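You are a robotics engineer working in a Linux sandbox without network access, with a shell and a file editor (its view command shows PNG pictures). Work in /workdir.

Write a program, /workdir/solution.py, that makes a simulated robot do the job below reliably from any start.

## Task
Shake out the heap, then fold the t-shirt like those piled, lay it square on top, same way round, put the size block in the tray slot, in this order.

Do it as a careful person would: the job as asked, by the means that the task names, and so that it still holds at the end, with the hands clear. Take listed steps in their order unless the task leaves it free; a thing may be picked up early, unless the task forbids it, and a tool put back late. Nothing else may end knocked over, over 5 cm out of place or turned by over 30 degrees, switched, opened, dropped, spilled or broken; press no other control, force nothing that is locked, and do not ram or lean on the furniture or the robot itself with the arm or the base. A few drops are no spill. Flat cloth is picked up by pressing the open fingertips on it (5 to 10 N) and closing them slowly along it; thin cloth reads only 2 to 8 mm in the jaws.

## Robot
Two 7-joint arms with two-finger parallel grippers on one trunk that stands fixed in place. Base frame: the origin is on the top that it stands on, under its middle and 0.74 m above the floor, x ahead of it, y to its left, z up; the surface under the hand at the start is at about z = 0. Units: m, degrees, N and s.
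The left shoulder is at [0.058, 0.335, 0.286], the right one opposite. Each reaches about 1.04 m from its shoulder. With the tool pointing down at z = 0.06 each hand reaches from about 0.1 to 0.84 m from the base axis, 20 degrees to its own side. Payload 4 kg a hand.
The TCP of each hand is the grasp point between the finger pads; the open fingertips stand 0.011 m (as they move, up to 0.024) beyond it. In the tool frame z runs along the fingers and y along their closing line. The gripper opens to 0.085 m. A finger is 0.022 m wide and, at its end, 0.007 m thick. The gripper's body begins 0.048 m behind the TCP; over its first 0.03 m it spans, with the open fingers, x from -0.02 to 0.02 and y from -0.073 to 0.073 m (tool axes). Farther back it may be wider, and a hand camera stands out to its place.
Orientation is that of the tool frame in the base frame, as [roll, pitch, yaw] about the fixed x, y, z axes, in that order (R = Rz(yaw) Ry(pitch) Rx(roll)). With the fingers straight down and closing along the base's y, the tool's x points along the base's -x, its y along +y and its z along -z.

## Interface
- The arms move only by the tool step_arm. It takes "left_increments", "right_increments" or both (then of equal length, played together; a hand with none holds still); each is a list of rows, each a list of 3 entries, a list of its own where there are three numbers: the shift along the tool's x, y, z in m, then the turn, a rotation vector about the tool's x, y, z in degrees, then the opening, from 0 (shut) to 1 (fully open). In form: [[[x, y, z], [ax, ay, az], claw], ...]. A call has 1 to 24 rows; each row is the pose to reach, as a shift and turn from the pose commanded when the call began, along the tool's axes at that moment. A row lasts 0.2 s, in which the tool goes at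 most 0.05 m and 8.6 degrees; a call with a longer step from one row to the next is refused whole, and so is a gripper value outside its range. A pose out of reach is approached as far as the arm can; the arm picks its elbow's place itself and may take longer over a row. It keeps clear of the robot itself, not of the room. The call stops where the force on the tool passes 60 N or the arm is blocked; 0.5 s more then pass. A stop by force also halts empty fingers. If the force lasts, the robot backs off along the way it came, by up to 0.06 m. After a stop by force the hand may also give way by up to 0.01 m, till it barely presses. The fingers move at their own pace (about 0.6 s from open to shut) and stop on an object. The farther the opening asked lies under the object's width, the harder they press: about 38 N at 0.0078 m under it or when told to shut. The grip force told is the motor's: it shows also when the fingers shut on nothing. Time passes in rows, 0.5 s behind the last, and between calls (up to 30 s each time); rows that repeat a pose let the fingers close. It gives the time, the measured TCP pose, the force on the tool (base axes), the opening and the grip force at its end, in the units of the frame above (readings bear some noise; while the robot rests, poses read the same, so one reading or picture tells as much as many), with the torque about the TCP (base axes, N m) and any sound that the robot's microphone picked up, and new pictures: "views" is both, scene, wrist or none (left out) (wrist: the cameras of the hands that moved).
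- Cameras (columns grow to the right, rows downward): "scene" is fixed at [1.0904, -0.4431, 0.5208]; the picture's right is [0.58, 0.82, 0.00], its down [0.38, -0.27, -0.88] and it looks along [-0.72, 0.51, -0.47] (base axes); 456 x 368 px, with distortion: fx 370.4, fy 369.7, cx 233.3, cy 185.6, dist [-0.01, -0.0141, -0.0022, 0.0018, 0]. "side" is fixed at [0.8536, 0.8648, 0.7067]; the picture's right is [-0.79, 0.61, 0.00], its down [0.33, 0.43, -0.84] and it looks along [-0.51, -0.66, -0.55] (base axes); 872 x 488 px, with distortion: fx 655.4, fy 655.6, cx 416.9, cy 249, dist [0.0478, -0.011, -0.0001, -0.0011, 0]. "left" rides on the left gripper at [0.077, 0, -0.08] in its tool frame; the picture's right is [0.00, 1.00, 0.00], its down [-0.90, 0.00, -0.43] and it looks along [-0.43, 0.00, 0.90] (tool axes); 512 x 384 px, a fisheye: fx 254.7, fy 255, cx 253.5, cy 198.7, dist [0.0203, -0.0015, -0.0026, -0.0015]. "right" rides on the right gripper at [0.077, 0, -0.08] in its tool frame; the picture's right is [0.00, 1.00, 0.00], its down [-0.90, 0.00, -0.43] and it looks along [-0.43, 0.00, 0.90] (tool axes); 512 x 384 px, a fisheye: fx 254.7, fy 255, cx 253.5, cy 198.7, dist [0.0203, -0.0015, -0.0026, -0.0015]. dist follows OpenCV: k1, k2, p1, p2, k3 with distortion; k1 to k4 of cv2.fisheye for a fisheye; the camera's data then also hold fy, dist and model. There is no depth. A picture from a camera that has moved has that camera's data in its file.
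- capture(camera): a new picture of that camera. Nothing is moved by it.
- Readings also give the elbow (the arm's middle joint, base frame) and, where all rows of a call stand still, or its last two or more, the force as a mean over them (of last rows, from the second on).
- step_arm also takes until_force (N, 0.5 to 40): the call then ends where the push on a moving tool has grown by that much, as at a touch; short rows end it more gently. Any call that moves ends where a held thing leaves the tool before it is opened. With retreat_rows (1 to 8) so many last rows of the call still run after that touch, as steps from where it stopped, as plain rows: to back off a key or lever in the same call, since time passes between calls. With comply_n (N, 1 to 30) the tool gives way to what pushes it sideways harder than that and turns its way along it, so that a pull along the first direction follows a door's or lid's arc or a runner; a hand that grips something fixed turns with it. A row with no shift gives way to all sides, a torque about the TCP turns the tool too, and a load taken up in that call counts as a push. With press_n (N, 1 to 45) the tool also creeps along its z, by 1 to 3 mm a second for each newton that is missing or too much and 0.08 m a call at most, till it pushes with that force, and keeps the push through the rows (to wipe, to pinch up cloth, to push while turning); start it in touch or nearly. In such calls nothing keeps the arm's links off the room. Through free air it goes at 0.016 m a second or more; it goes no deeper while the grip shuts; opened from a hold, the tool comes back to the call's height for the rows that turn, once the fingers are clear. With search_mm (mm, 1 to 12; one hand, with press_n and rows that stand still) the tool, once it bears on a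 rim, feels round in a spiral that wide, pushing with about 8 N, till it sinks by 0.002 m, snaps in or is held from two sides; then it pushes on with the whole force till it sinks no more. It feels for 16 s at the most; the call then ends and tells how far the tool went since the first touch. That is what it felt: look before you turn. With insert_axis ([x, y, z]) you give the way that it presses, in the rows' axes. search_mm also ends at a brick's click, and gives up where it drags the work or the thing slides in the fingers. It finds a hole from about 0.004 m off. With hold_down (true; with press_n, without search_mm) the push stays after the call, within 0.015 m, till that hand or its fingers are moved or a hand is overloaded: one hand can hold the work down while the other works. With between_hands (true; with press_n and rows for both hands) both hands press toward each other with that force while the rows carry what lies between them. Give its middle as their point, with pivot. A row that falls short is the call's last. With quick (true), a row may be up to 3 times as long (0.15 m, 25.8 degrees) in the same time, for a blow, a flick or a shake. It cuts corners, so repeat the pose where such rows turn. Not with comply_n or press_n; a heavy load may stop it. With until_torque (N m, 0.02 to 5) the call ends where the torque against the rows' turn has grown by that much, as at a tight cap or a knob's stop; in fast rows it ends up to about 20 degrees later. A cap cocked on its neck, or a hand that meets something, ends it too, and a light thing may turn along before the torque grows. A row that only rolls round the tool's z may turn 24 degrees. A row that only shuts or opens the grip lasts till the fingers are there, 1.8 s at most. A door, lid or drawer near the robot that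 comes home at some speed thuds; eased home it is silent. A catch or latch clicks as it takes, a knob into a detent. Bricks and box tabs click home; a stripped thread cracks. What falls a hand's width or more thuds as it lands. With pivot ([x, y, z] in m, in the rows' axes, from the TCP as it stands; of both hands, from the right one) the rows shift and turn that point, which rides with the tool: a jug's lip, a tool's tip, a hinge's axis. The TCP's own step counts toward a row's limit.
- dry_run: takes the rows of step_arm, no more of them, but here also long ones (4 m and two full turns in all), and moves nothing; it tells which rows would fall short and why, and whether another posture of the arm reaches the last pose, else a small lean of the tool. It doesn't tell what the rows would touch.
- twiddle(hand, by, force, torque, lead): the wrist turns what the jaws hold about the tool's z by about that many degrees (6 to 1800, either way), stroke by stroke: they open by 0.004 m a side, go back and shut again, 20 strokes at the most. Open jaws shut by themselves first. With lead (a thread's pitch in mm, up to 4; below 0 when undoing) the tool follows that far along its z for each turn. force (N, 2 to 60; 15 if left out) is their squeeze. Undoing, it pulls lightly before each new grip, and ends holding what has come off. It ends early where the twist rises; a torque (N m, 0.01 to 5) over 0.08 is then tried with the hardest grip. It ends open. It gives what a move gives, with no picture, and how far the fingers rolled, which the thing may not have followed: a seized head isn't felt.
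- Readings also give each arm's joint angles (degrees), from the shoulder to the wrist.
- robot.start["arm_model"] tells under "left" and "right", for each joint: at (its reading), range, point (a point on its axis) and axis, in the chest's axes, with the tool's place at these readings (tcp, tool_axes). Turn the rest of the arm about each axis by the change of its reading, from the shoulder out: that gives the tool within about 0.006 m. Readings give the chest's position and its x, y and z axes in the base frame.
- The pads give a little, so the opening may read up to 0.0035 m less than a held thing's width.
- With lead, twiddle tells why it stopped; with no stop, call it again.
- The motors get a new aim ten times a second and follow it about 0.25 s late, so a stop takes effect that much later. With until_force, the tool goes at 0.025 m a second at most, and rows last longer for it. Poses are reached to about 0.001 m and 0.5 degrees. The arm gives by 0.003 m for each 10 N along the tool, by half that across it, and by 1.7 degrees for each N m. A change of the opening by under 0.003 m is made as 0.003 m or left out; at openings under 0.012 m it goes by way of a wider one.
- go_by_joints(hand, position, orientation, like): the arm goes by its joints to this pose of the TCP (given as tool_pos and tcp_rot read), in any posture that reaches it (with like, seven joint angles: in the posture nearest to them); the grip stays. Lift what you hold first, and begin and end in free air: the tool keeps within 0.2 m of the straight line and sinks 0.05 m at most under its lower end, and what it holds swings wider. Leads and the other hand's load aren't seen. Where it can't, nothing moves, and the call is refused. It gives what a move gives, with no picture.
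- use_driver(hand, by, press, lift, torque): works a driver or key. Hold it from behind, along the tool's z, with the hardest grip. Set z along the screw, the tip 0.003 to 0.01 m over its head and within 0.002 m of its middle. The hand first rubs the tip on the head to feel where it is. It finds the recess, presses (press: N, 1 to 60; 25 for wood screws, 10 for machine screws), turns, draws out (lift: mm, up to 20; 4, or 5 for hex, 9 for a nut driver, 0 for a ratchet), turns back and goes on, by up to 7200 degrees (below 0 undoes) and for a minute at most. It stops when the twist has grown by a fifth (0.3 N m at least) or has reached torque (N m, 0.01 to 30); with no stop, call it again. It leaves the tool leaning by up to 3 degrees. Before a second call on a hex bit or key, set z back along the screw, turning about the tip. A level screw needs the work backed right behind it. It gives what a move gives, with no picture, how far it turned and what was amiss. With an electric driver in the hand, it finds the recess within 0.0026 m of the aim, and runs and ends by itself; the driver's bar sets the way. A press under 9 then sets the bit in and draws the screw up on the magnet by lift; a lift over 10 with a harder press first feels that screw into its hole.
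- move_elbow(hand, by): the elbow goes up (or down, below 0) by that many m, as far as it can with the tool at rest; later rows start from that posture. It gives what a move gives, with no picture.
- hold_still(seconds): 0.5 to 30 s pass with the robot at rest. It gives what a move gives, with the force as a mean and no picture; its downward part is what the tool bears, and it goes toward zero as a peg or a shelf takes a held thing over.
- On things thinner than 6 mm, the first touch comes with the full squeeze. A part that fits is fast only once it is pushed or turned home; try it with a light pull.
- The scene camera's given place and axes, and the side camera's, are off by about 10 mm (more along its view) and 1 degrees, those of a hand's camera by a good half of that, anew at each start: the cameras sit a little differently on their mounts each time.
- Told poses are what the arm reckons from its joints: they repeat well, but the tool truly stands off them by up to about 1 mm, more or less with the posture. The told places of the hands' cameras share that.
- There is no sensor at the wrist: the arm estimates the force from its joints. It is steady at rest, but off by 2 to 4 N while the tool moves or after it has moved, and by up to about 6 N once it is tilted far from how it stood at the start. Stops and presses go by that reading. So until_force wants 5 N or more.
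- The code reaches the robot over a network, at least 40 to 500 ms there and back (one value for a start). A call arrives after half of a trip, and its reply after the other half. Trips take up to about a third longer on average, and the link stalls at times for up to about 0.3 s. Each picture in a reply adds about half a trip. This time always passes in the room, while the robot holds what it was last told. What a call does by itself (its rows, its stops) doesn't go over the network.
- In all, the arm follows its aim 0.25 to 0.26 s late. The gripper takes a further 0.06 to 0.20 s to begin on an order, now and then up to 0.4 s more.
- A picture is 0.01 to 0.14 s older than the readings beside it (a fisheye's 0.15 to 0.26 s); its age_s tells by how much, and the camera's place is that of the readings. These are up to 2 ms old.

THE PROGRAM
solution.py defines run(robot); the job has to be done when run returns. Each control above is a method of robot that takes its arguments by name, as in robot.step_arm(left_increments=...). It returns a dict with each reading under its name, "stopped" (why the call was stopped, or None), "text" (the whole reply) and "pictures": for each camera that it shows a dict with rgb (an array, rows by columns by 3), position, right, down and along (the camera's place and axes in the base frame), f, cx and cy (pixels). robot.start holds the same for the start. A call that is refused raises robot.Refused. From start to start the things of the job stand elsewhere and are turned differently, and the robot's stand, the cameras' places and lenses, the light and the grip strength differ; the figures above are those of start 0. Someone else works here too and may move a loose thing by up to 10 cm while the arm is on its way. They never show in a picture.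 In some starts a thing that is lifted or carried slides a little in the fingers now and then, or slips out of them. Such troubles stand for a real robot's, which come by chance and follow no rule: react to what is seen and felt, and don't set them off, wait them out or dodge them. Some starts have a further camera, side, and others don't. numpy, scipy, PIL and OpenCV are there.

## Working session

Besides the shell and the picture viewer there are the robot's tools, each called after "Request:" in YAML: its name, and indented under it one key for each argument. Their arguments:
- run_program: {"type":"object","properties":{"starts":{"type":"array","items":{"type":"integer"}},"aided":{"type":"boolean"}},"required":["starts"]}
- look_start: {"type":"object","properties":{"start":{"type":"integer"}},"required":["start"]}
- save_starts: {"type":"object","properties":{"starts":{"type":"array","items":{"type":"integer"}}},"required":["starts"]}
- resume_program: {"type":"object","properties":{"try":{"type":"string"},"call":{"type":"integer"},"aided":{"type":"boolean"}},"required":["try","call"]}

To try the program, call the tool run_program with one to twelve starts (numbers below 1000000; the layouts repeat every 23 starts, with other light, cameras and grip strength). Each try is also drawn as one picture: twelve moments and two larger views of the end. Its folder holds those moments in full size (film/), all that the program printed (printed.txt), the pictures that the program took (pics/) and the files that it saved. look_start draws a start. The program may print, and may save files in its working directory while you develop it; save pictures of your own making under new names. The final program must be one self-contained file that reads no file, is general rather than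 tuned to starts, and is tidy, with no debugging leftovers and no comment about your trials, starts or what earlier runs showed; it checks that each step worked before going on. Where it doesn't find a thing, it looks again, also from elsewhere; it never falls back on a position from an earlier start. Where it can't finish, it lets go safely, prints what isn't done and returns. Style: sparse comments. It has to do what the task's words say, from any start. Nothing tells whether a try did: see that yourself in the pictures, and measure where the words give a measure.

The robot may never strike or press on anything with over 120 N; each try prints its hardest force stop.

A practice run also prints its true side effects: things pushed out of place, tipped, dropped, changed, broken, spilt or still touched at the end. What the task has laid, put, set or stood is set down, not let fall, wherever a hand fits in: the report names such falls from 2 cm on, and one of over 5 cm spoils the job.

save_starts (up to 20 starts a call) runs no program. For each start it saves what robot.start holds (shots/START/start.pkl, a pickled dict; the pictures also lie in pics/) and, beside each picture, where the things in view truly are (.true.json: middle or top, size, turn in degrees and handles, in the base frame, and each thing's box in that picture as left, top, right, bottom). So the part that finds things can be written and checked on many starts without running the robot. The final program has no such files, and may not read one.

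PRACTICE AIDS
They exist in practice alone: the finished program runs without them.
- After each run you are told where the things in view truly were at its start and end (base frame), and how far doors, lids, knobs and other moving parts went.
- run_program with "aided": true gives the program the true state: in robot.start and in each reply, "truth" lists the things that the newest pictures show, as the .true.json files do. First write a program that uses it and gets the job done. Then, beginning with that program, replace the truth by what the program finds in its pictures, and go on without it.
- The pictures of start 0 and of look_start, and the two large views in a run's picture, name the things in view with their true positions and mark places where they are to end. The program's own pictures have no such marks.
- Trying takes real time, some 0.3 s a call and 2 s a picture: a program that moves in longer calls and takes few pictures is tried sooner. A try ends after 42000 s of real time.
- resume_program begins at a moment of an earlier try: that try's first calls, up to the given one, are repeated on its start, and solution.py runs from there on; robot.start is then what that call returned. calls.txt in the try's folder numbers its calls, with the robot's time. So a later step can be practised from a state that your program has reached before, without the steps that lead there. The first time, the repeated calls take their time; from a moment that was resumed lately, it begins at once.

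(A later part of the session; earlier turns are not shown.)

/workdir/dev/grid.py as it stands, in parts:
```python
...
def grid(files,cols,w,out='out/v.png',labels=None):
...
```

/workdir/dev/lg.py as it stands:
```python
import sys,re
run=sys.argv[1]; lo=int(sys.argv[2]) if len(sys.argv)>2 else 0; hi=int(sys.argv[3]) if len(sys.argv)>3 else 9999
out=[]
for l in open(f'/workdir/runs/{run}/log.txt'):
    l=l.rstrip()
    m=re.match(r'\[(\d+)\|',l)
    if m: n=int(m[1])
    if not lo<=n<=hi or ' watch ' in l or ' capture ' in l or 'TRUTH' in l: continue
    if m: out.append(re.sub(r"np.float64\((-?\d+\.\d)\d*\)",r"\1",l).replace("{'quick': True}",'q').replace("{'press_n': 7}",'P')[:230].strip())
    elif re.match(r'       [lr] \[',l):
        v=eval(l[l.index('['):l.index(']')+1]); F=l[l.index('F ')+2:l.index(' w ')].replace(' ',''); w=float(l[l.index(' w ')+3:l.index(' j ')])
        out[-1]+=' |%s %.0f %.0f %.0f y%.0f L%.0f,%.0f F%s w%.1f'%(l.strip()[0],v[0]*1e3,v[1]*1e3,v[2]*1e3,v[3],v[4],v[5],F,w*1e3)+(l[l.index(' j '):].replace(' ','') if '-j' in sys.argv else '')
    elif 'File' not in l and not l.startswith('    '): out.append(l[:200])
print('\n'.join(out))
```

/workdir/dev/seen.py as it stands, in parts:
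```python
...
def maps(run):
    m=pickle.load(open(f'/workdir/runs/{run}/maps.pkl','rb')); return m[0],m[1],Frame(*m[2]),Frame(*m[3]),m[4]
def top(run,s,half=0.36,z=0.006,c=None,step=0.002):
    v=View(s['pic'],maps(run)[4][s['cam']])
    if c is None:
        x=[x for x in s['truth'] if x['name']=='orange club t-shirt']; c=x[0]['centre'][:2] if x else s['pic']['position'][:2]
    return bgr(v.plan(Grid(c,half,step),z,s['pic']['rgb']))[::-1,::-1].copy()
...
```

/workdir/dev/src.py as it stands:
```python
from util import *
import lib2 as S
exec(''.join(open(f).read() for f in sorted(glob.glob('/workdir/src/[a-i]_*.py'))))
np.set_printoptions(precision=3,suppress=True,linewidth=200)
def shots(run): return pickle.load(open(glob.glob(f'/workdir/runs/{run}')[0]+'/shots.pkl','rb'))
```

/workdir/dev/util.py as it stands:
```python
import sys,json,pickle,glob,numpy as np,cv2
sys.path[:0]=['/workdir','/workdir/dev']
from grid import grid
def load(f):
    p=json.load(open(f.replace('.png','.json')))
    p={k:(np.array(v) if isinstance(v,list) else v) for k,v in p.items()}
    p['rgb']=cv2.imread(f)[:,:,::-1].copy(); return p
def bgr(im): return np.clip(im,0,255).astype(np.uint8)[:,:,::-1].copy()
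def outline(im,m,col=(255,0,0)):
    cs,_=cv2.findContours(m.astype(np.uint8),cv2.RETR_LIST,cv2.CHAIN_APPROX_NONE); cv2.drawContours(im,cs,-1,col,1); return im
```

```bash
cd /workdir && cat dev/seen.py dev/sh.py && python dev/lg.py 011_start2 | cut -c1-220 | tail -90
```

```text
from src import *
def maps(run):
    m=pickle.load(open(f'/workdir/runs/{run}/maps.pkl','rb')); return m[0],m[1],Frame(*m[2]),Frame(*m[3]),m[4]
def top(run,s,half=0.36,z=0.006,c=None,step=0.002):
    v=View(s['pic'],maps(run)[4][s['cam']])
    if c is None:
        x=[x for x in s['truth'] if x['name']=='orange club t-shirt']; c=x[0]['centre'][:2] if x else s['pic']['position'][:2]
    return bgr(v.plan(Grid(c,half,step),z,s['pic']['rgb']))[::-1,::-1].copy()
if __name__=='__main__':
    ims=[];lab=[]
    for k in sys.argv[4:]:
        run=f'{sys.argv[1]}_start{k}'
        for i,s in enumerate(shots(run)):
            if s['tag'].startswith('look<see'): ims.append(top(run,s)); lab.append(f"{k} #{i} n{s['n']}")
    grid(ims,int(sys.argv[2]),int(sys.argv[3]),labels=lab)
"""sh.py cols width run:i,i,i ...   raw shots; side/scene are cropped round the hands"""
from src import *
def crop(s,half=150):
    im=bgr(s['pic']['rgb'])
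    if s['cam'] in('left','right'): return im
    x=[x for x in s['truth'] if x['name']=='orange club t-shirt']
    P=np.array(x[0]['centre']) if x else s['pair'][:,:3].mean(0)
    uv,_=S.project(s['pic'],P); h=int(half*s['pic']['f']/655/np.linalg.norm(P-s['pic']['position'])); w=int(h*4/3)
    return cv2.getRectSubPix(im,(2*w,2*h),(float(uv[0]),float(uv[1])))
if __name__=='__main__':
    ims=[];lab=[]
    for a in sys.argv[4:]:
        run,_,ii=a.partition(':'); sh=shots(run.replace('s','_start'))
        idx=[int(i) for i in ii.split(',')] if ii[0].isdigit() else [i for i,s in enumerate(sh) if all(q in s['tag']+'@'+s['cam'] for q in ii.split('+'))]
        for i in idx: ims.append(crop(sh[i],int(sys.argv[3]))); lab.append(f"{run} #{i} {sh[i]['tag'][:22]}")
    grid(ims,int(sys.argv[1]),int(sys.argv[2]),labels=lab)
[1|8.6|29] go_by_joints unwind<survey (0) |l 500 420 400 y-180 L-0,0 F[-1.9,-1.2,-2.0] w85.3
[2|16.3|58] go_by_joints unwind<survey (0) |r 500 -300 400 y-180 L-0,0 F[-0.5,-0.5,-1.8] w85.3
[3|17.5|64]  survey<<module> (2) q |l 500 420 400 y-180 L0,-0 F[-1.8,0.5,-0.5] w85.3 |r 500 -249 400 y-180 L0,-0 F[2.0,-0.6,-1.9] w85.3
[6|20.5|80]  survey<<module> (4) q |l 330 421 399 y-225 L0,-0 F[-0.5,-0.6,-0.7] w85.3 |r 329 -250 400 y-135 L0,-0 F[0.5,0.8,-1.6] w85.3
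[9|23.7|99]  look<calibrate (6) q |l 360 680 361 y-150 L-0,0 F[-0.6,-0.3,0.9] w85.3 |r 545 -201 355 y-165 L-0,0 F[0.6,-0.1,-0.3] w85.3
[11|26.2|114]  look<calibrate (6) q |l 361 680 360 y-150 L-0,0 F[-1.6,-2.1,-0.2] w85.3 |r 551 -168 257 y-250 L0,0 F[0.3,-0.2,-1.0] w85.3
[13|29.7|136]  look<calibrate (11) q |l 361 680 360 y-150 L-0,0 F[-1.5,-2.2,-0.2] w85.3 |r 567 -227 256 y-80 L-0,-0 F[2.0,2.1,-1.8] w85.3
[15|33.8|155]  look<survey (9) q |l 498 -150 336 y-227 L7,-7 F[-0.6,-1.0,0.7] w85.3 |r 360 -418 361 y-190 L0,-0 F[1.8,-0.1,-2.5] w85.3
[17|38.4|177]  look<look_at_pile (9) q |l 364 681 361 y-150 L0,0 F[-0.7,-1.6,-0.1] w85.3 |r 531 -213 315 y-166 L-0,-0 F[1.0,1.0,-1.0] w85.3
[18|38.4|181] tray Frame(origin=array([ 0.553, -0.207]), angle=352.9) pile Frame(origin=array([ 0.529, -0.202]), angle=173.8533706665039) [0.221 0.18 ] block Frame(origin=array([ 0.322, -0.16 ]), angle=82.87503051757812)
[19|41.0|189]  look<see (4) q |l 409 483 446 y-156 L0,-0 F[-0.9,-0.9,-1.0] w85.3 |r 361 -422 360 y-190 L-0,0 F[0.2,0.8,-0.2] w85.3
[21|43.6|202]  look<see (3) q |l 293 568 446 y-135 L-0,-0 F[-1.5,0.3,1.0] w85.3 |r 360 -420 360 y-190 L0,-0 F[0.1,1.0,-1.7] w85.3
[23|45.9|216]  grab<<module> (3) q |l 264 546 170 y-135 L-0,-0 F[-0.4,-0.1,0.9] w68.4
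[24|50.4|635]  grab<<module> (4) |l 267 547 77 y-135 L-0,0 F[-1.3,-0.1,-1.2] w4.0
[25|54.1|1013]  trail<<module> (7) q |l 400 128 357 y-135 L0,-0 F[0.1,-0.9,-0.3] w4.0 |r 360 -420 360 y-190 L-0,-0 F[1.2,0.3,-1.1] w85.3
[26|58.4|1302]  trail<<module> (14) |l 399 455 46 y-135 L-0,0 F[-0.8,-1.0,1.5] w4.0 |r 398 111 347 y-128 L-0,-0 F[0.2,0.5,-1.1] w85.3
[28|60.8|1434]  pinch<take (5) q |r 406 231 44 y-68 L0,0 F[1.5,0.2,0.0] w42.3
[29|62.5|1528]  pinch<take (1) |r 406 228 4 y-68 L-0,0 F[0.9,0.5,-0.9] w42.3
[30|70.6|2006]  pinch<take (9) P |r 407 229 2 y-68 L-0,0 F[0.4,0.0,6.6] w4.4
[31|73.5|2145]  release<<module> (5) |l 399 456 134 y-135 L0,-0 F[-0.1,0.7,-0.6] w59.6
[32|77.1|2276]  trail<open_up (5) q |l 360 680 360 y-150 L-0,-0 F[-1.9,0.1,-1.1] w84.8 |r 400 406 468 y-68 L20,40 F[-0.3,0.1,-3.2] w4.4
[33|80.9|2442]  trail<open_up (14) |l 392 369 345 y-173 L0,0 F[0.2,-0.8,-0.6] w84.8 |r 398 -43 45 y-68 L-0,0 F[2.1,1.8,-1.2] w4.0
[35|83.3|2541]  pinch<take (5) q |l 433 409 41 y-112 L-0,-0 F[-0.7,-1.0,-1.2] w42.3
[36|84.5|2599]  pinch<take (1) |l 433 410 5 y-112 L0,-0 F[-0.9,-1.8,0.2] w42.3
[37|88.4|2802]  pinch<take (9) P |l 434 409 3 y-112 L0,-0 F[-1.9,-0.4,6.1] w4.0
[38|90.3|2917]  carry<shake_and_lay (5) q |l 420 459 347 y-108 L-0,0 F[0.4,-0.4,-0.2] w4.0 |r 419 -5 350 y-63 L-0,-0 F[0.3,0.2,-3.0] w4.0
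[39|95.6|3147]  carry<shake_and_lay (12) q |l 221 441 351 y-107 L-0,-0 F[-0.6,-0.5,-0.6] w4.0 |r 222 -27 349 y-63 L0,-0 F[0.3,2.0,-2.1] w4.0
[41|99.8|3330]  carry<shake_and_lay (12) |l 620 440 19 y-107 L-0,0 F[-1.0,-0.1,-0.2] w4.0 |r 619 -25 18 y-63 L0,0 F[0.5,1.4,-1.4] w4.0
[42|102.9|3389]  release<shake_and_lay (6) |l 635 439 134 y-107 L0,-0 F[-0.2,0.4,-0.9] w34.0 |r 634 -27 133 y-63 L0,0 F[0.0,-0.4,-1.2] w34.0
[43|106.4|3401]  look<see (9) q |l 491 178 444 y-200 L4,-1 F[-0.9,-0.2,0.5] w85.3 |r 361 -420 362 y-190 L-0,-0 F[-0.5,-0.8,-1.6] w85.3
[45|110.1|3416]  look<is_face_up (4) q |l 390 124 157 y-212 L0,-0 F[0.4,-0.9,0.6] w85.3 |r 360 -419 361 y-190 L-0,0 F[1.8,0.0,-2.0] w85.3
[47|114.5|3431]  pinch<take (6) q |l 355 204 41 y-252 L-0,-0 F[-0.6,0.0,-0.8] w42.3 |r 519 13 40 y-208 L0,0 F[0.7,0.8,-0.9] w42.3
[48|116.2|3456]  pinch<take (1) |l 354 205 6 y-252 L-0,0 F[-0.6,-1.6,0.0] w42.3 |r 517 15 7 y-208 L0,0 F[-0.3,-1.2,-2.1] w42.3
[49|124.8|3830]  pinch<take (9) P |l 356 204 2 y-252 L0,0 F[0.6,-0.4,6.9] w3.2 |r 518 18 2 y-207 L0,0 F[1.4,3.2,6.6] w4.0
[51|127.8|3969]  carry<shake_and_lay (6) q |l 379 351 406 y-274 L-0,0 F[-1.2,-1.6,-1.1] w3.2 |r 461 103 404 y-230 L4,4 F[1.5,1.5,-2.2] w3.6
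[52|131.6|4108]  carry<shake_and_lay (11) q |l 608 402 409 y-275 L3,1 F[0.6,-2.0,0.1] w3.2 |r 689 152 406 y-231 L27,22 F[0.0,2.2,-1.0] w3.6
[54|135.4|4251]  carry<shake_and_lay (13) |l 207 274 19 y-275 L-17,4 F[-0.4,-4.6,-0.1] w3.2 |r 292 23 17 y-231 L0,0 F[-0.7,2.1,0.3] w3.6
[55|137.8|4300]  release<shake_and_lay (6) |l 207 266 135 y-275 L-17,4 F[-0.1,-1.5,-1.3] w34.0 |r 278 19 136 y-231 L0,0 F[0.2,1.6,-2.3] w33.5
[56|141.1|4309]  look<see (6) q |l 442 189 445 y-200 L-0,-0 F[-1.2,-0.7,1.2] w85.3 |r 361 -419 361 y-190 L-0,-0 F[-0.3,0.1,-0.6] w85.3
[57|141.1|4313] neck Frame(origin=array([0.201, 0.121]), angle=201.9) 0.0017534412282935116
[58|144.4|4322]  pinch<take (6) q |l 604 185 40 y-160 L-0,0 F[-1.5,-0.5,0.3] w42.0 |r 262 43 42 y-158 L-0,-0 F[-0.2,0.2,-1.2] w42.8
[59|145.5|4337]  pinch<take (1) |l 607 183 7 y-159 L0,0 F[-1.1,0.4,0.1] w42.0 |r 264 43 5 y-158 L-0,1 F[0.0,0.8,-2.8] w42.8
[60|153.7|4647]  pinch<take (9) P |l 609 182 3 y-159 L0,0 F[-1.9,-0.9,7.3] w3.6 |r 265 44 2 y-158 L0,1 F[1.7,0.6,7.0] w4.4
[62|156.2|4736]  carry<fold_sides (7) q |l 689 110 365 y-151 L13,-5 F[0.3,-0.5,0.3] w3.6 |r 366 -79 365 y-150 L-0,-0 F[2.1,2.5,-2.7] w4.4
[65|160.1|4852]  carry<fold_sides (11) q |l 693 110 370 y-152 L13,-5 F[-4.1,0.2,-0.2] w3.6 |r 366 -78 371 y-150 L0,-0 F[0.1,0.9,0.6] w4.4
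[68|165.0|5032]  carry<fold_sides (16) |l 507 430 30 y-152 L0,-0 F[-0.3,-2.6,0.6] w3.6 |r 183 242 28 y-151 L-1,1 F[0.7,1.3,-2.5] w4.4
[71|168.4|5189]  carry<fold_sides (6) |l 576 311 160 y-152 L0,-0 F[0.3,1.0,-1.0] w3.6 |r 250 121 160 y-150 L0,0 F[0.9,0.0,-1.4] w4.4
[74|171.6|5353]  carry<fold_sides (8) |l 661 161 19 y-152 L-0,-0 F[0.1,0.5,0.6] w3.6 |r 336 -27 20 y-150 L0,0 F[0.3,0.8,-1.4] w4.4
[77|175.5|5490]  release<fold_sides (6) |l 671 144 134 y-152 L-0,-0 F[0.3,-0.2,-1.2] w25.6 |r 346 -44 135 y-151 L-0,0 F[0.4,-0.4,0.4] w25.2
[78|177.2|5496]  look<see (5) q |l 478 126 377 y-206 L0,-0 F[-0.2,0.2,0.6] w85.3 |r 359 -420 360 y-190 L0,-0 F[0.0,0.4,-1.6] w85.3
[79|177.2|5499] strip Frame(origin=array([0.273, 0.02 ]), angle=-147.3) (Frame(origin=array([0.454, 0.119]), angle=31.342357635498047), array([0.44 , 0.176]))
[80|181.7|5512]  pinch<take (7) q |l 429 179 45 y-216 L4,-3 F[-1.5,0.8,-0.4] w42.3 |r 497 71 44 y-239 L-4,6 F[1.9,1.2,-1.7] w42.0
[81|183.5|5555]  pinch<take (1) |l 431 177 9 y-216 L4,-3 F[0.4,0.9,1.6] w42.3 |r 493 77 10 y-239 L-4,7 F[1.0,-1.2,-1.2] w42.3
[82|187.0|5735]  pinch<take (9) {'press_n': 10} |l 433 176 5 y-216 L4,-3 F[-2.1,-2.2,11.6] w7.2 |r 495 80 5 y-239 L-3,7 F[1.3,0.8,9.7] w6.8
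[84|190.5|5933]  carry<stack (8) |l 432 179 274 y-216 L-2,-5 F[-1.0,-1.1,-0.8] w6.8 |r 497 76 273 y-239 L1,6 F[1.4,-0.5,-1.5] w6.4
[87|194.7|6129]  carry<stack (10) |l 372 -125 281 y-254 L-4,-3 F[-1.5,-0.1,-0.4] w6.4 |r 360 -243 281 y-277 L3,3 F[2.3,0.3,-1.5] w6.0
[90|199.6|6384]  carry<stack (13) |l 634 -153 71 y-255 L-3,-15 F[-0.7,-0.5,0.5] w6.4 |r 622 -272 72 y-277 L-10,1 F[1.5,1.4,-1.4] w6.0
[93|203.2|6524]  release<stack (5) |l 655 -144 134 y-255 L-0,-18 F[0.3,-0.7,-0.9] w29.6 |r 650 -275 135 y-278 L-10,1 F[2.1,-0.5,-2.3] w30.0
[94|207.3|6537]  look<<module> (10) q |l 357 678 361 y-150 L0,0 F[-0.8,-0.3,0.0] w85.3 |r 504 -208 295 y-165 L0,-0 F[2.4,0.2,-1.3] w85.3
```

```bash
cd /workdir && cat > dev/m11.py <<'E'
from seen import *
import sys
# rows: flat, strip, stacked
def last(sh,pred):
    x=[s for s in sh if pred(s)]; return x[-1] if x else None
ims=[];lab=[]
for k in sys.argv[2:]:
    run=f'{sys.argv[1]}_start{k}'; sh=shots(run)
    fs=[s['n'] for s in sh if 'fold_sides' in s['tag']]; n0=fs[0] if fs else 1e9
    flat=last(sh,lambda s:s['tag'].startswith('look<see') and s['n']<n0)
    strip=last(sh,lambda s:s['tag'].startswith('look<see') and s['n']>n0)
    st=last(sh,lambda s:s['cam']=='right' and s['n']>n0)
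    for s,h,z,c in((flat,0.3,0.006,None),(strip,0.27,0.01,None),(st,0.2,0.055,maps(run)[3].origin)):
        ims.append(top(run,s,h,z,c,h/170) if s else np.zeros((340,340,3),np.uint8)); lab.append(f"{k}")
grid(ims,6,320,labels=lab)
E
python dev/m11.py 011 0 1 2 5 7 9 12 13
```

```text
(no output)
```

View /workdir/out/v.png

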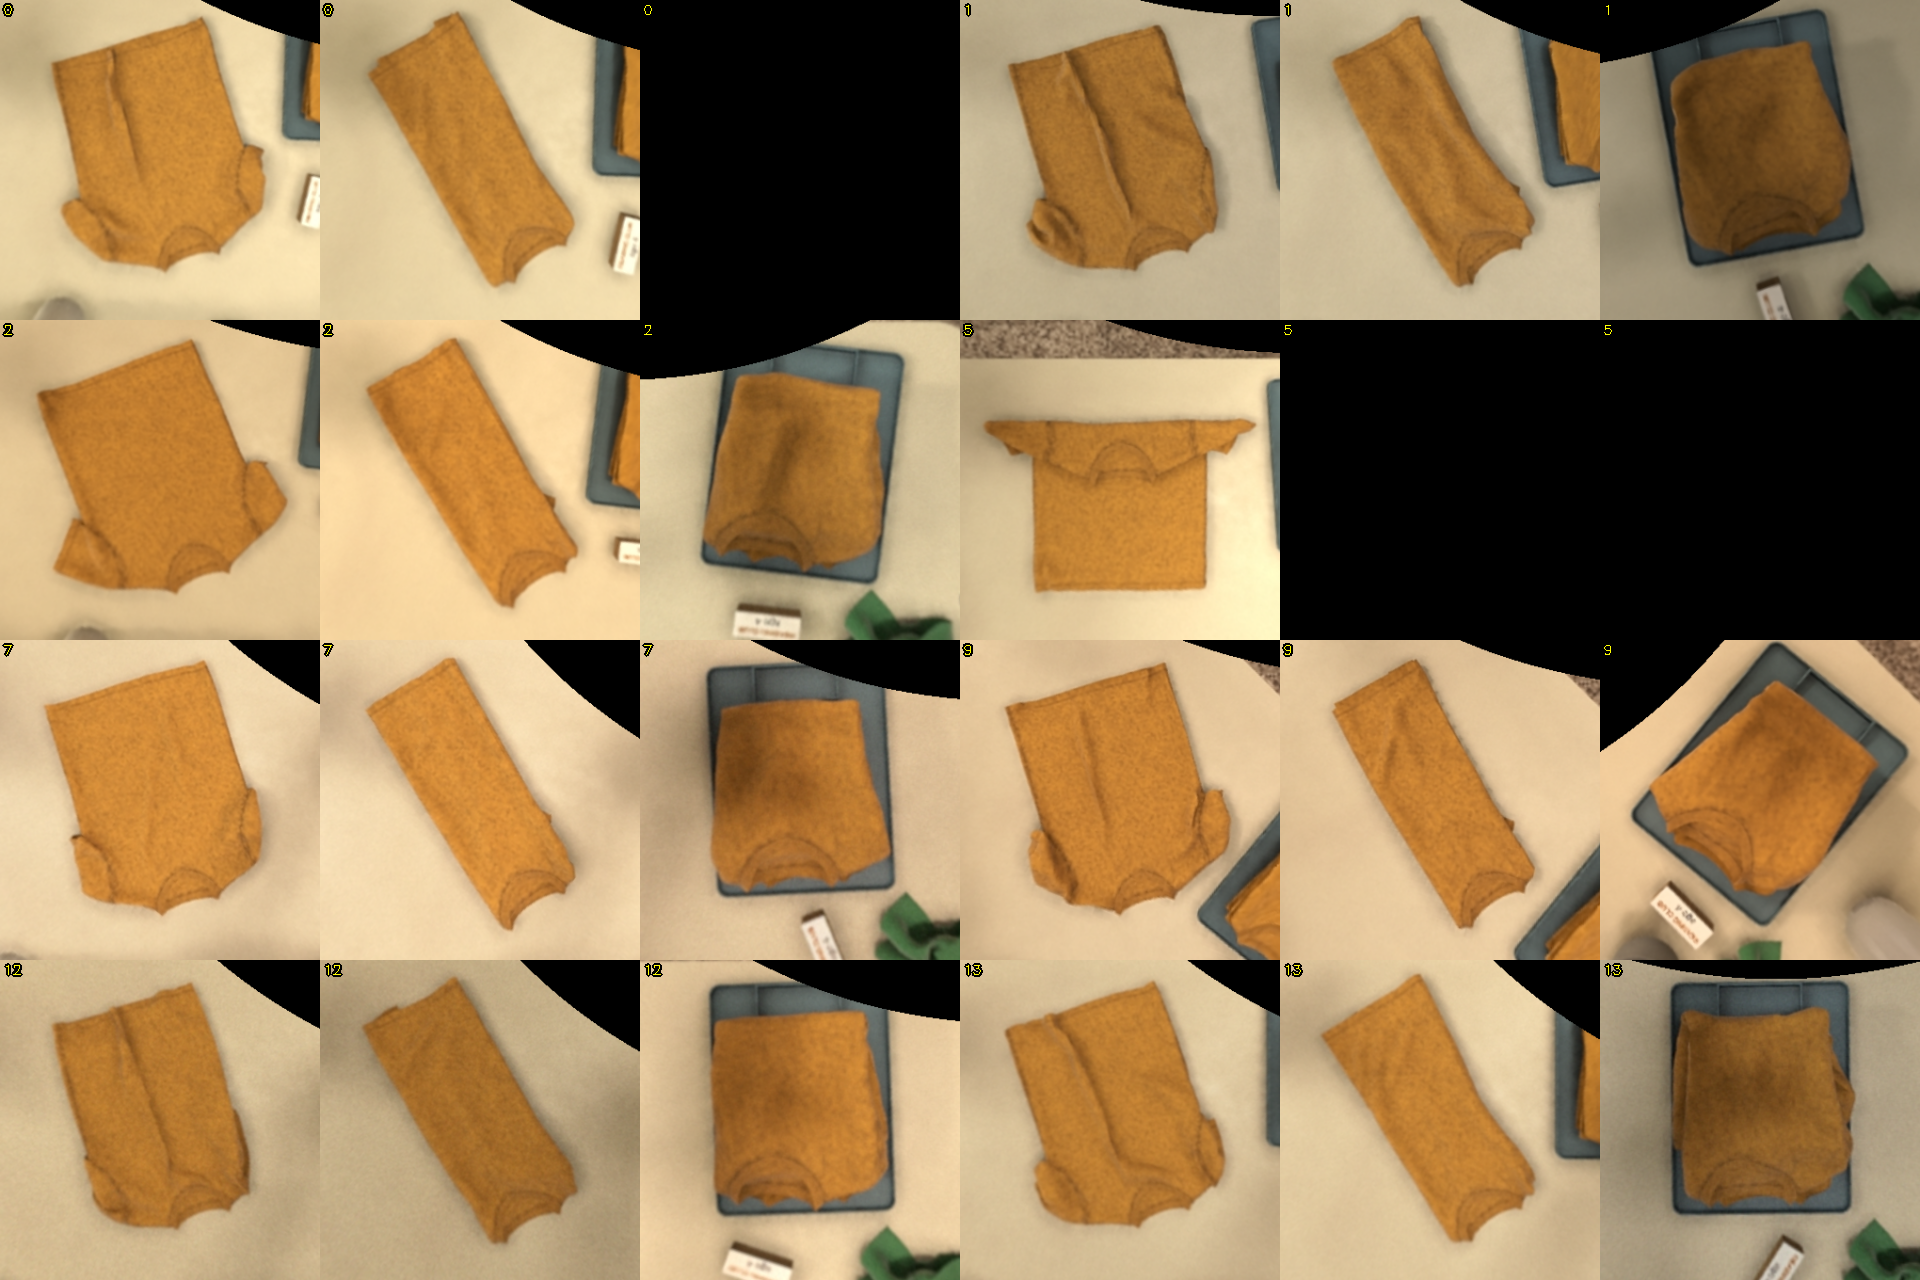

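```bash
cd /workdir && python dev/m11.py 011 15 17 19 22 && for k in 0 5; do python dev/lg.py 011_start$k | cut -c1-200 | tail -42; done
```

```text
[51|126.7|3979]  pinch<take (4) q |r 364 91 40 y-106 L0,-0 F[0.3,-0.3,0.6] w42.5
[52|127.5|4012]  pinch<take (1) |r 364 90 6 y-106 L-0,0 F[-0.5,0.0,0.3] w42.5
[53|135.4|4325]  pinch<take (9) P |r 364 91 3 y-106 L-0,0 F[0.4,0.2,6.0] w4.4
[54|137.6|4408]  release<<module> (5) |l 399 441 136 y-197 L0,-0 F[-1.9,-1.7,-2.3] w59.2
[55|140.6|4509]  trail<open_up (6) q |l 360 680 360 y-150 L-0,-0 F[-0.6,-1.0,0.0] w85.1 |r 402 390 473 y-106 L20,38 F[-0.1,-2.8,1.6] w4.4
[56|145.1|4645]  trail<open_up (15) |l 391 357 344 y-176 L-0,0 F[-1.3,-1.2,0.3] w85.1 |r 399 -58 47 y-106 L0,-0 F[0.4,-0.9,-0.6] w4.4
[58|147.7|4721]  pinch<take (6) q |l 408 380 41 y-259 L0,0 F[-1.1,-0.6,-0.1] w42.9
[59|148.6|4749]  pinch<take (1) |l 408 382 6 y-258 L0,-0 F[-1.1,-0.4,1.1] w42.9
[60|157.7|5120]  pinch<take (9) P |l 408 382 2 y-258 L0,-0 F[-0.4,0.4,7.6] w3.5
[61|159.6|5212]  carry<shake_and_lay (5) q |l 419 439 349 y-257 L0,-0 F[-0.4,-0.2,0.0] w3.5 |r 421 -16 350 y-105 L-0,0 F[1.2,0.2,-1.2] w4.4
[62|164.2|5429]  carry<shake_and_lay (12) q |l 220 419 349 y-257 L0,0 F[-1.0,-0.4,0.7] w3.5 |r 220 -36 349 y-105 L0,-0 F[0.3,1.1,-0.2] w4.4
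[64|168.3|5609]  carry<shake_and_lay (12) |l 620 417 19 y-257 L-0,-0 F[-0.2,0.4,2.3] w3.5 |r 618 -34 16 y-105 L-0,-0 F[-0.2,-1.6,-1.0] w4.4
[65|171.1|5665]  release<shake_and_lay (6) |l 635 416 134 y-257 L-0,-0 F[-1.9,-0.2,2.9] w34.3 |r 633 -34 133 y-105 L-0,-0 F[0.8,-0.5,1.2] w34.3
[66|173.6|5672]  look<see (6) q |l 491 162 445 y-201 L4,-1 F[-2.6,-1.3,2.8] w85.1 |r 361 -421 360 y-190 L-0,0 F[1.7,0.2,-0.3] w85.1
[68|176.3|5682]  look<is_face_up (4) q |l 425 297 155 y-185 L-0,-0 F[-1.8,-0.5,2.8] w85.1 |r 360 -421 360 y-190 L0,0 F[1.3,-0.1,-0.7] w85.1
[70|179.8|5696]  pinch<take (8) q |l 548 371 42 y-155 L0,-0 F[-1.8,-1.6,1.1] w42.9 |r 398 210 43 y-111 L0,-0 F[0.0,-0.4,1.0] w42.9
[71|181.4|5741]  pinch<take (1) |l 546 370 6 y-155 L-0,0 F[-0.3,0.1,1.5] w42.9 |r 397 207 4 y-111 L0,-0 F[0.1,0.0,1.7] w42.9
[72|189.7|6171]  pinch<take (9) P |l 548 369 2 y-154 L-0,0 F[-1.2,-1.3,7.0] w3.5 |r 399 209 3 y-111 L0,0 F[1.2,-0.2,6.8] w4.4
[74|192.6|6303]  carry<shake_and_lay (7) q |l 382 322 412 y-94 L0,-0 F[1.2,-1.5,-1.5] w3.5 |r 457 102 411 y-50 L4,5 F[-0.9,2.4,-1.1] w4.0
[75|196.3|6438]  carry<shake_and_lay (11) q |l 601 357 414 y-95 L3,0 F[0.2,-3.0,1.6] w3.5 |r 673 136 413 y-50 L26,20 F[-0.8,1.1,0.5] w4.0
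[77|200.0|6575]  carry<shake_and_lay (13) |l 200 230 16 y-95 L-13,7 F[2.2,-2.2,2.7] w3.5 |r 272 8 19 y-50 L0,0 F[-1.2,3.3,0.2] w4.0
[78|202.4|6624]  release<shake_and_lay (6) |l 197 220 134 y-94 L-13,6 F[-0.1,-0.8,-2.0] w33.7 |r 257 2 134 y-51 L0,0 F[1.0,-0.1,-0.7] w34.1
[79|205.2|6634]  look<see (9) q |l 429 155 446 y-205 L-0,0 F[-2.2,-0.7,0.6] w85.1 |r 361 -419 361 y-190 L0,0 F[0.2,-1.4,0.2] w85.1
[80|205.2|6636] neck Frame(origin=array([0.192, 0.093]), angle=196.6) 0.002526713456826566
[81|209.9|6652]  pinch<take (6) q |l 603 117 43 y-163 L0,-0 F[-0.3,-2.2,-1.0] w42.5 |r 251 10 37 y-161 L0,-0 F[0.9,-1.1,0.6] w42.5
[82|211.6|6679]  pinch<take (1) |l 601 118 5 y-164 L-0,-0 F[-0.3,-1.1,3.6] w42.5 |r 250 14 6 y-161 L0,-0 F[0.8,-0.1,1.3] w42.5
[83|219.9|6993]  pinch<take (9) P |l 603 116 2 y-164 L0,-0 F[-2.6,-1.9,6.6] w4.0 |r 250 15 3 y-161 L0,0 F[1.2,-0.8,7.1] w4.4
[85|222.8|7070]  carry<fold_sides (6) q |l 676 135 365 y-150 L8,3 F[-3.1,-0.3,-1.1] w4.0 |r 354 -52 368 y-147 L-0,-0 F[0.4,-0.2,-0.3] w4.4
[88|226.6|7151]  carry<fold_sides (11) q |l 676 135 370 y-150 L8,3 F[-1.3,-0.7,1.7] w4.0 |r 352 -52 369 y-147 L-0,0 F[-0.3,0.7,0.7] w4.4
[91|229.9|7227]  carry<fold_sides (9) |l 570 316 160 y-150 L-0,-0 F[0.9,-0.7,1.3] w4.0 |r 248 131 160 y-147 L0,-0 F[0.3,-0.3,0.0] w4.4
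[94|231.3|7259]  carry<fold_sides (1) |l 575 309 164 y-150 L-0,0 F[-0.5,-2.2,-0.1] w4.0 |r 252 122 166 y-147 L0,0 F[-0.3,0.1,-0.1] w4.4
[97|234.8|7341]  carry<fold_sides (8) |l 662 162 21 y-150 L-0,-0 F[0.1,-0.7,0.6] w4.0 |r 339 -25 20 y-147 L0,0 F[0.6,-0.2,0.2] w4.4
[100|238.4|7391]  release<fold_sides (6) |l 671 145 134 y-150 L-0,-0 F[0.9,-1.7,2.3] w26.0 |r 349 -42 135 y-147 L0,-0 F[0.4,0.8,1.3] w25.5
[101|240.9|7397]  look<see (5) q |l 476 125 376 y-206 L1,0 F[-1.6,-0.9,-1.3] w85.1 |r 361 -420 360 y-190 L0,0 F[0.1,-0.5,0.1] w85.1
[102|240.9|7399] strip Frame(origin=array([0.272, 0.02 ]), angle=-144.1) (Frame(origin=array([0.45, 0.12]), angle=30.012439727783203), array([0.443, 0.183]))
[103|245.3|7411]  pinch<take (10) q |l 424 186 44 y-60 L4,-8 F[0.5,-0.3,2.1] w42.0 |r 490 72 42 y-60 L-3,5 F[-0.9,-1.0,0.6] w42.5
[104|246.2|7418]  pinch<take (1) |l 427 184 10 y-60 L4,-8 F[-0.7,0.1,1.5] w42.0 |r 490 76 9 y-60 L-2,5 F[-1.8,-0.6,-0.2] w42.5
[105|258.9|7763]  pinch<take (9) P |l 429 183 5 y-60 L5,-8 F[0.5,-0.7,7.2] w4.4 |r 491 77 5 y-60 L-2,5 F[-0.2,0.4,6.5] w5.5
[107|262.2|7837]  carry<stack (8) |l 429 185 278 y-60 L4,-6 F[-1.2,-0.3,-1.2] w3.5 |r 493 77 274 y-60 L-5,4 F[-0.2,-1.0,-0.5] w5.5
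[109|262.2|7847] Traceback (most recent call last):
TimeoutError

[39|103.0|3588]  carry<shake_and_lay (12) q |l 220 478 350 y-86 L0,0 F[1.0,-1.7,1.2] w6.5 |r 220 45 350 y-61 L-0,0 F[0.0,2.2,-0.2] w3.6
[41|107.4|3809]  carry<shake_and_lay (12) |l 620 479 19 y-86 L0,0 F[-0.6,-0.6,-0.3] w6.5 |r 620 46 20 y-61 L-0,-0 F[0.5,-0.1,0.0] w3.6
[42|110.6|3899]  release<shake_and_lay (6) |l 635 479 133 y-86 L-0,0 F[-0.4,-1.7,-1.4] w34.4 |r 636 46 134 y-61 L0,-0 F[0.4,1.1,-1.2] w33.6
[43|113.7|3910]  look<see (9) q |l 507 230 446 y-193 L2,-0 F[-0.7,-1.2,0.1] w85.1 |r 362 -422 359 y-190 L-0,0 F[0.8,1.9,0.2] w85.1
[45|116.5|3920]  pinch<take (5) q |l 539 302 44 y-184 L-0,-0 F[0.4,-1.1,0.5] w42.4
[46|117.5|3935]  pinch<take (1) |l 535 303 7 y-183 L-0,-0 F[-0.8,0.0,3.4] w42.4
[47|121.2|4107]  pinch<take (9) P |l 536 303 4 y-183 L0,-0 F[-2.1,-2.6,6.5] w6.5
[48|123.3|4214]  trail<<module> (5) q |l 400 182 354 y-183 L0,0 F[2.2,-1.8,-1.5] w6.5 |r 360 -420 360 y-190 L0,-0 F[0.2,0.8,0.9] w85.1
[49|127.9|4413]  trail<<module> (15) |l 398 512 44 y-183 L-0,-0 F[-0.3,-2.1,1.3] w6.5 |r 394 156 346 y-124 L1,2 F[0.8,0.0,-0.1] w85.1
[51|130.6|4530]  pinch<take (4) q |r 462 270 46 y-78 L0,3 F[2.3,-0.8,3.0] w42.4
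[52|132.4|4622]  pinch<take (1) |r 458 271 3 y-78 L-0,2 F[1.3,0.3,-0.3] w42.4
[53|136.6|4831]  pinch<take (9) P |r 461 273 1 y-78 L-0,2 F[2.5,-1.3,7.1] w4.0
[54|139.3|4943]  release<<module> (5) |l 400 512 135 y-183 L-0,-0 F[-1.4,-0.2,1.7] w60.0
[55|141.5|5030]  trail<open_up (7) q |l 359 680 360 y-150 L-0,0 F[-0.6,-0.6,0.8] w85.1 |r 400 464 471 y-79 L21,46 F[1.8,0.7,-2.5] w4.0
[56|146.1|5222]  trail<open_up (15) |l 393 422 346 y-164 L0,-0 F[-0.8,0.2,1.2] w85.1 |r 401 18 39 y-79 L0,0 F[-0.1,0.7,1.2] w4.0
[58|149.2|5364]  pinch<take (6) q |l 362 446 41 y-75 L-0,0 F[0.7,-1.4,0.9] w42.8
[59|150.3|5428]  pinch<take (1) |l 364 444 6 y-76 L-0,0 F[0.5,-0.5,0.7] w42.8
[60|158.5|5826]  pinch<take (9) P |l 365 445 2 y-75 L0,-0 F[1.4,-1.0,7.1] w4.0
[61|161.4|5971]  carry<shake_and_lay (5) q |l 421 502 349 y-80 L-0,0 F[-0.7,-0.4,-1.1] w4.0 |r 421 62 350 y-83 L-0,-0 F[-1.7,1.4,-0.8] w4.0
[62|166.0|6178]  carry<shake_and_lay (12) q |l 220 484 349 y-80 L0,0 F[-0.8,-0.9,0.5] w4.0 |r 219 41 350 y-83 L-0,-0 F[1.2,2.2,0.2] w4.0
[64|170.4|6382]  carry<shake_and_lay (12) |l 619 482 18 y-80 L-0,-0 F[-0.6,1.1,-0.4] w4.0 |r 620 43 21 y-83 L0,0 F[-0.5,0.3,1.2] w4.0
[65|173.7|6458]  release<shake_and_lay (6) |l 634 482 134 y-80 L-0,-0 F[0.2,-1.2,-0.3] w34.0 |r 636 43 134 y-83 L0,0 F[1.9,-0.8,0.8] w34.0
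[66|177.3|6469]  look<see (8) q |l 506 229 445 y-193 L2,-0 F[-0.1,-1.2,1.1] w85.1 |r 361 -421 359 y-190 L-0,0 F[0.1,1.7,-0.1] w85.1
[68|180.5|6483]  pinch<take (5) q |l 470 258 44 y-190 L-0,-0 F[-0.2,0.4,-1.1] w42.8
[69|181.5|6493]  pinch<take (1) |l 470 259 7 y-190 L0,0 F[-0.8,-1.7,1.5] w42.8
[70|189.9|6792]  pinch<take (9) P |l 471 259 2 y-190 L0,-0 F[-3.4,1.4,6.3] w4.0
[71|192.0|6861]  trail<<module> (4) q |l 399 182 352 y-190 L0,0 F[-2.4,0.2,0.0] w3.6 |r 360 -421 361 y-190 L0,-0 F[1.2,-0.1,0.5] w85.1
[72|196.5|7025]  trail<<module> (15) |l 399 512 48 y-190 L-0,-0 F[-0.3,-1.3,1.8] w3.6 |r 391 157 345 y-124 L1,2 F[-2.0,1.3,0.1] w85.1
[74|198.8|7107]  pinch<take (4) q |r 369 268 43 y-112 L0,0 F[0.7,2.7,0.4] w43.1
[75|199.9|7142]  pinch<take (1) |r 369 265 4 y-112 L-0,-0 F[0.4,0.3,-0.2] w43.1
[76|204.1|7247]  pinch<take (9) P |r 369 267 2 y-111 L-0,0 F[0.6,3.3,7.8] w4.0
[77|207.1|7325]  release<<module> (5) |l 398 513 135 y-190 L-0,0 F[0.7,-0.8,0.9] w59.7
[78|210.3|7403]  trail<open_up (6) q |l 360 679 359 y-150 L0,-0 F[0.4,-1.1,-0.7] w85.1 |r 399 466 467 y-111 L22,47 F[1.6,0.0,0.1] w4.0
[79|214.9|7501]  trail<open_up (15) |l 391 425 347 y-164 L0,-0 F[-1.4,-1.3,0.6] w85.1 |r 399 15 47 y-111 L0,0 F[-0.9,0.9,-0.7] w4.0
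[81|218.2|7565]  pinch<take (6) q |l 344 460 41 y-242 L-0,-0 F[-0.8,0.5,-0.7] w42.4
[82|219.2|7585]  pinch<take (1) |l 346 461 6 y-242 L-0,-0 F[-1.4,1.2,0.1] w42.4
[83|223.3|7689]  pinch<take (9) P |l 347 461 2 y-242 L0,0 F[0.0,0.2,7.0] w4.0
[84|225.6|7763]  carry<shake_and_lay (5) q |l 422 515 347 y-249 L-0,-0 F[-0.9,-2.1,-2.8] w4.0 |r 421 52 350 y-118 L-0,-0 F[1.5,1.2,-0.5] w4.0
[85|230.3|7880]  carry<shake_and_lay (12) q |l 219 494 351 y-249 L-0,0 F[0.0,-1.5,0.5] w4.0 |r 220 32 349 y-118 L-0,0 F[0.0,2.2,-0.5] w4.0
[86|230.3|7889] Traceback (most recent call last):
TimeoutError
```

View /workdir/out/v.png

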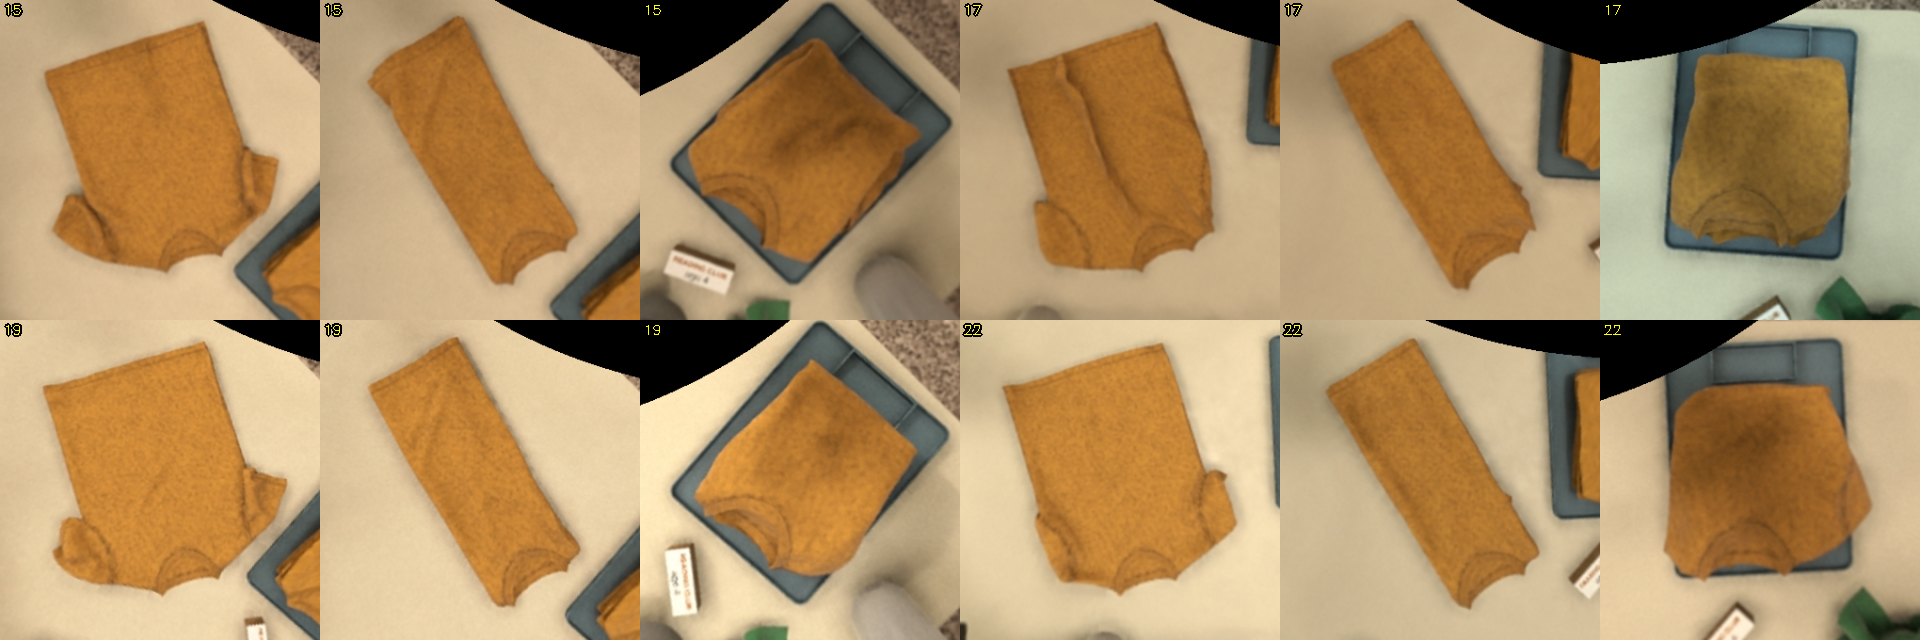

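```bash
cd /workdir && python - <<'E'
import sys; sys.path.insert(0,'dev')
from src import *
for k in (0,1,2,7,9,12,13,15,17,19,22):
    sh=shots(f'011_start{k}'); print(k,[(i,s['cam'][:2],s['tag'][2:14]) for i,s in enumerate(sh) if 'fold_s' in s['tag'] or 'stack' in s['tag']][-16:][::3], 'side' if any(s['cam']=='side' for s in sh) else '')
E
python dev/sh.py 4 480 200 011s2:fold_sides+@side 011s2:stack+@side 011s2:stack+@scene
```

```text
0 [(24, 'si', 'carry<fold_s'), (27, 'sc', 'carry<fold_s'), (30, 'si', 'carry<fold_s'), (33, 'sc', 'carry<fold_s')] side
1 [(20, 'si', 'carry<fold_s'), (23, 'sc', 'carry<fold_s'), (26, 'si', 'carry<fold_s'), (29, 'sc', 'carry<fold_s'), (34, 'sc', 'carry<stack'), (37, 'si', 'carry<stack')] side
2 [(20, 'si', 'carry<fold_s'), (23, 'sc', 'carry<fold_s'), (26, 'si', 'carry<fold_s'), (29, 'sc', 'carry<fold_s'), (34, 'sc', 'carry<stack'), (37, 'si', 'carry<stack')] side
7 [(20, 'si', 'carry<fold_s'), (23, 'sc', 'carry<fold_s'), (26, 'si', 'carry<fold_s'), (29, 'sc', 'carry<fold_s'), (34, 'sc', 'carry<stack'), (37, 'si', 'carry<stack')] side
9 [(20, 'si', 'carry<fold_s'), (23, 'sc', 'carry<fold_s'), (26, 'si', 'carry<fold_s'), (29, 'sc', 'carry<fold_s'), (34, 'sc', 'carry<stack'), (37, 'si', 'carry<stack')] side
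12 [(20, 'si', 'carry<fold_s'), (23, 'sc', 'carry<fold_s'), (26, 'si', 'carry<fold_s'), (29, 'sc', 'carry<fold_s'), (34, 'sc', 'carry<stack'), (37, 'si', 'carry<stack')] side
13 [(19, 'si', 'carry<fold_s'), (22, 'sc', 'carry<fold_s'), (25, 'si', 'carry<fold_s'), (28, 'sc', 'carry<fold_s'), (33, 'sc', 'carry<stack'), (36, 'si', 'carry<stack')] side
15 [(20, 'si', 'carry<fold_s'), (23, 'sc', 'carry<fold_s'), (26, 'si', 'carry<fold_s'), (29, 'sc', 'carry<fold_s'), (34, 'sc', 'carry<stack'), (37, 'si', 'carry<stack')] side
17 [(20, 'si', 'carry<fold_s'), (23, 'sc', 'carry<fold_s'), (26, 'si', 'carry<fold_s'), (29, 'sc', 'carry<fold_s'), (34, 'sc', 'carry<stack'), (37, 'si', 'carry<stack')] side
19 [(20, 'si', 'carry<fold_s'), (23, 'sc', 'carry<fold_s'), (26, 'si', 'carry<fold_s'), (29, 'sc', 'carry<fold_s'), (34, 'sc', 'carry<stack'), (37, 'si', 'carry<stack')] side
22 [(20, 'si', 'carry<fold_s'), (23, 'sc', 'carry<fold_s'), (26, 'si', 'carry<fold_s'), (29, 'sc', 'carry<fold_s'), (34, 'sc', 'carry<stack'), (37, 'si', 'carry<stack')] side
```

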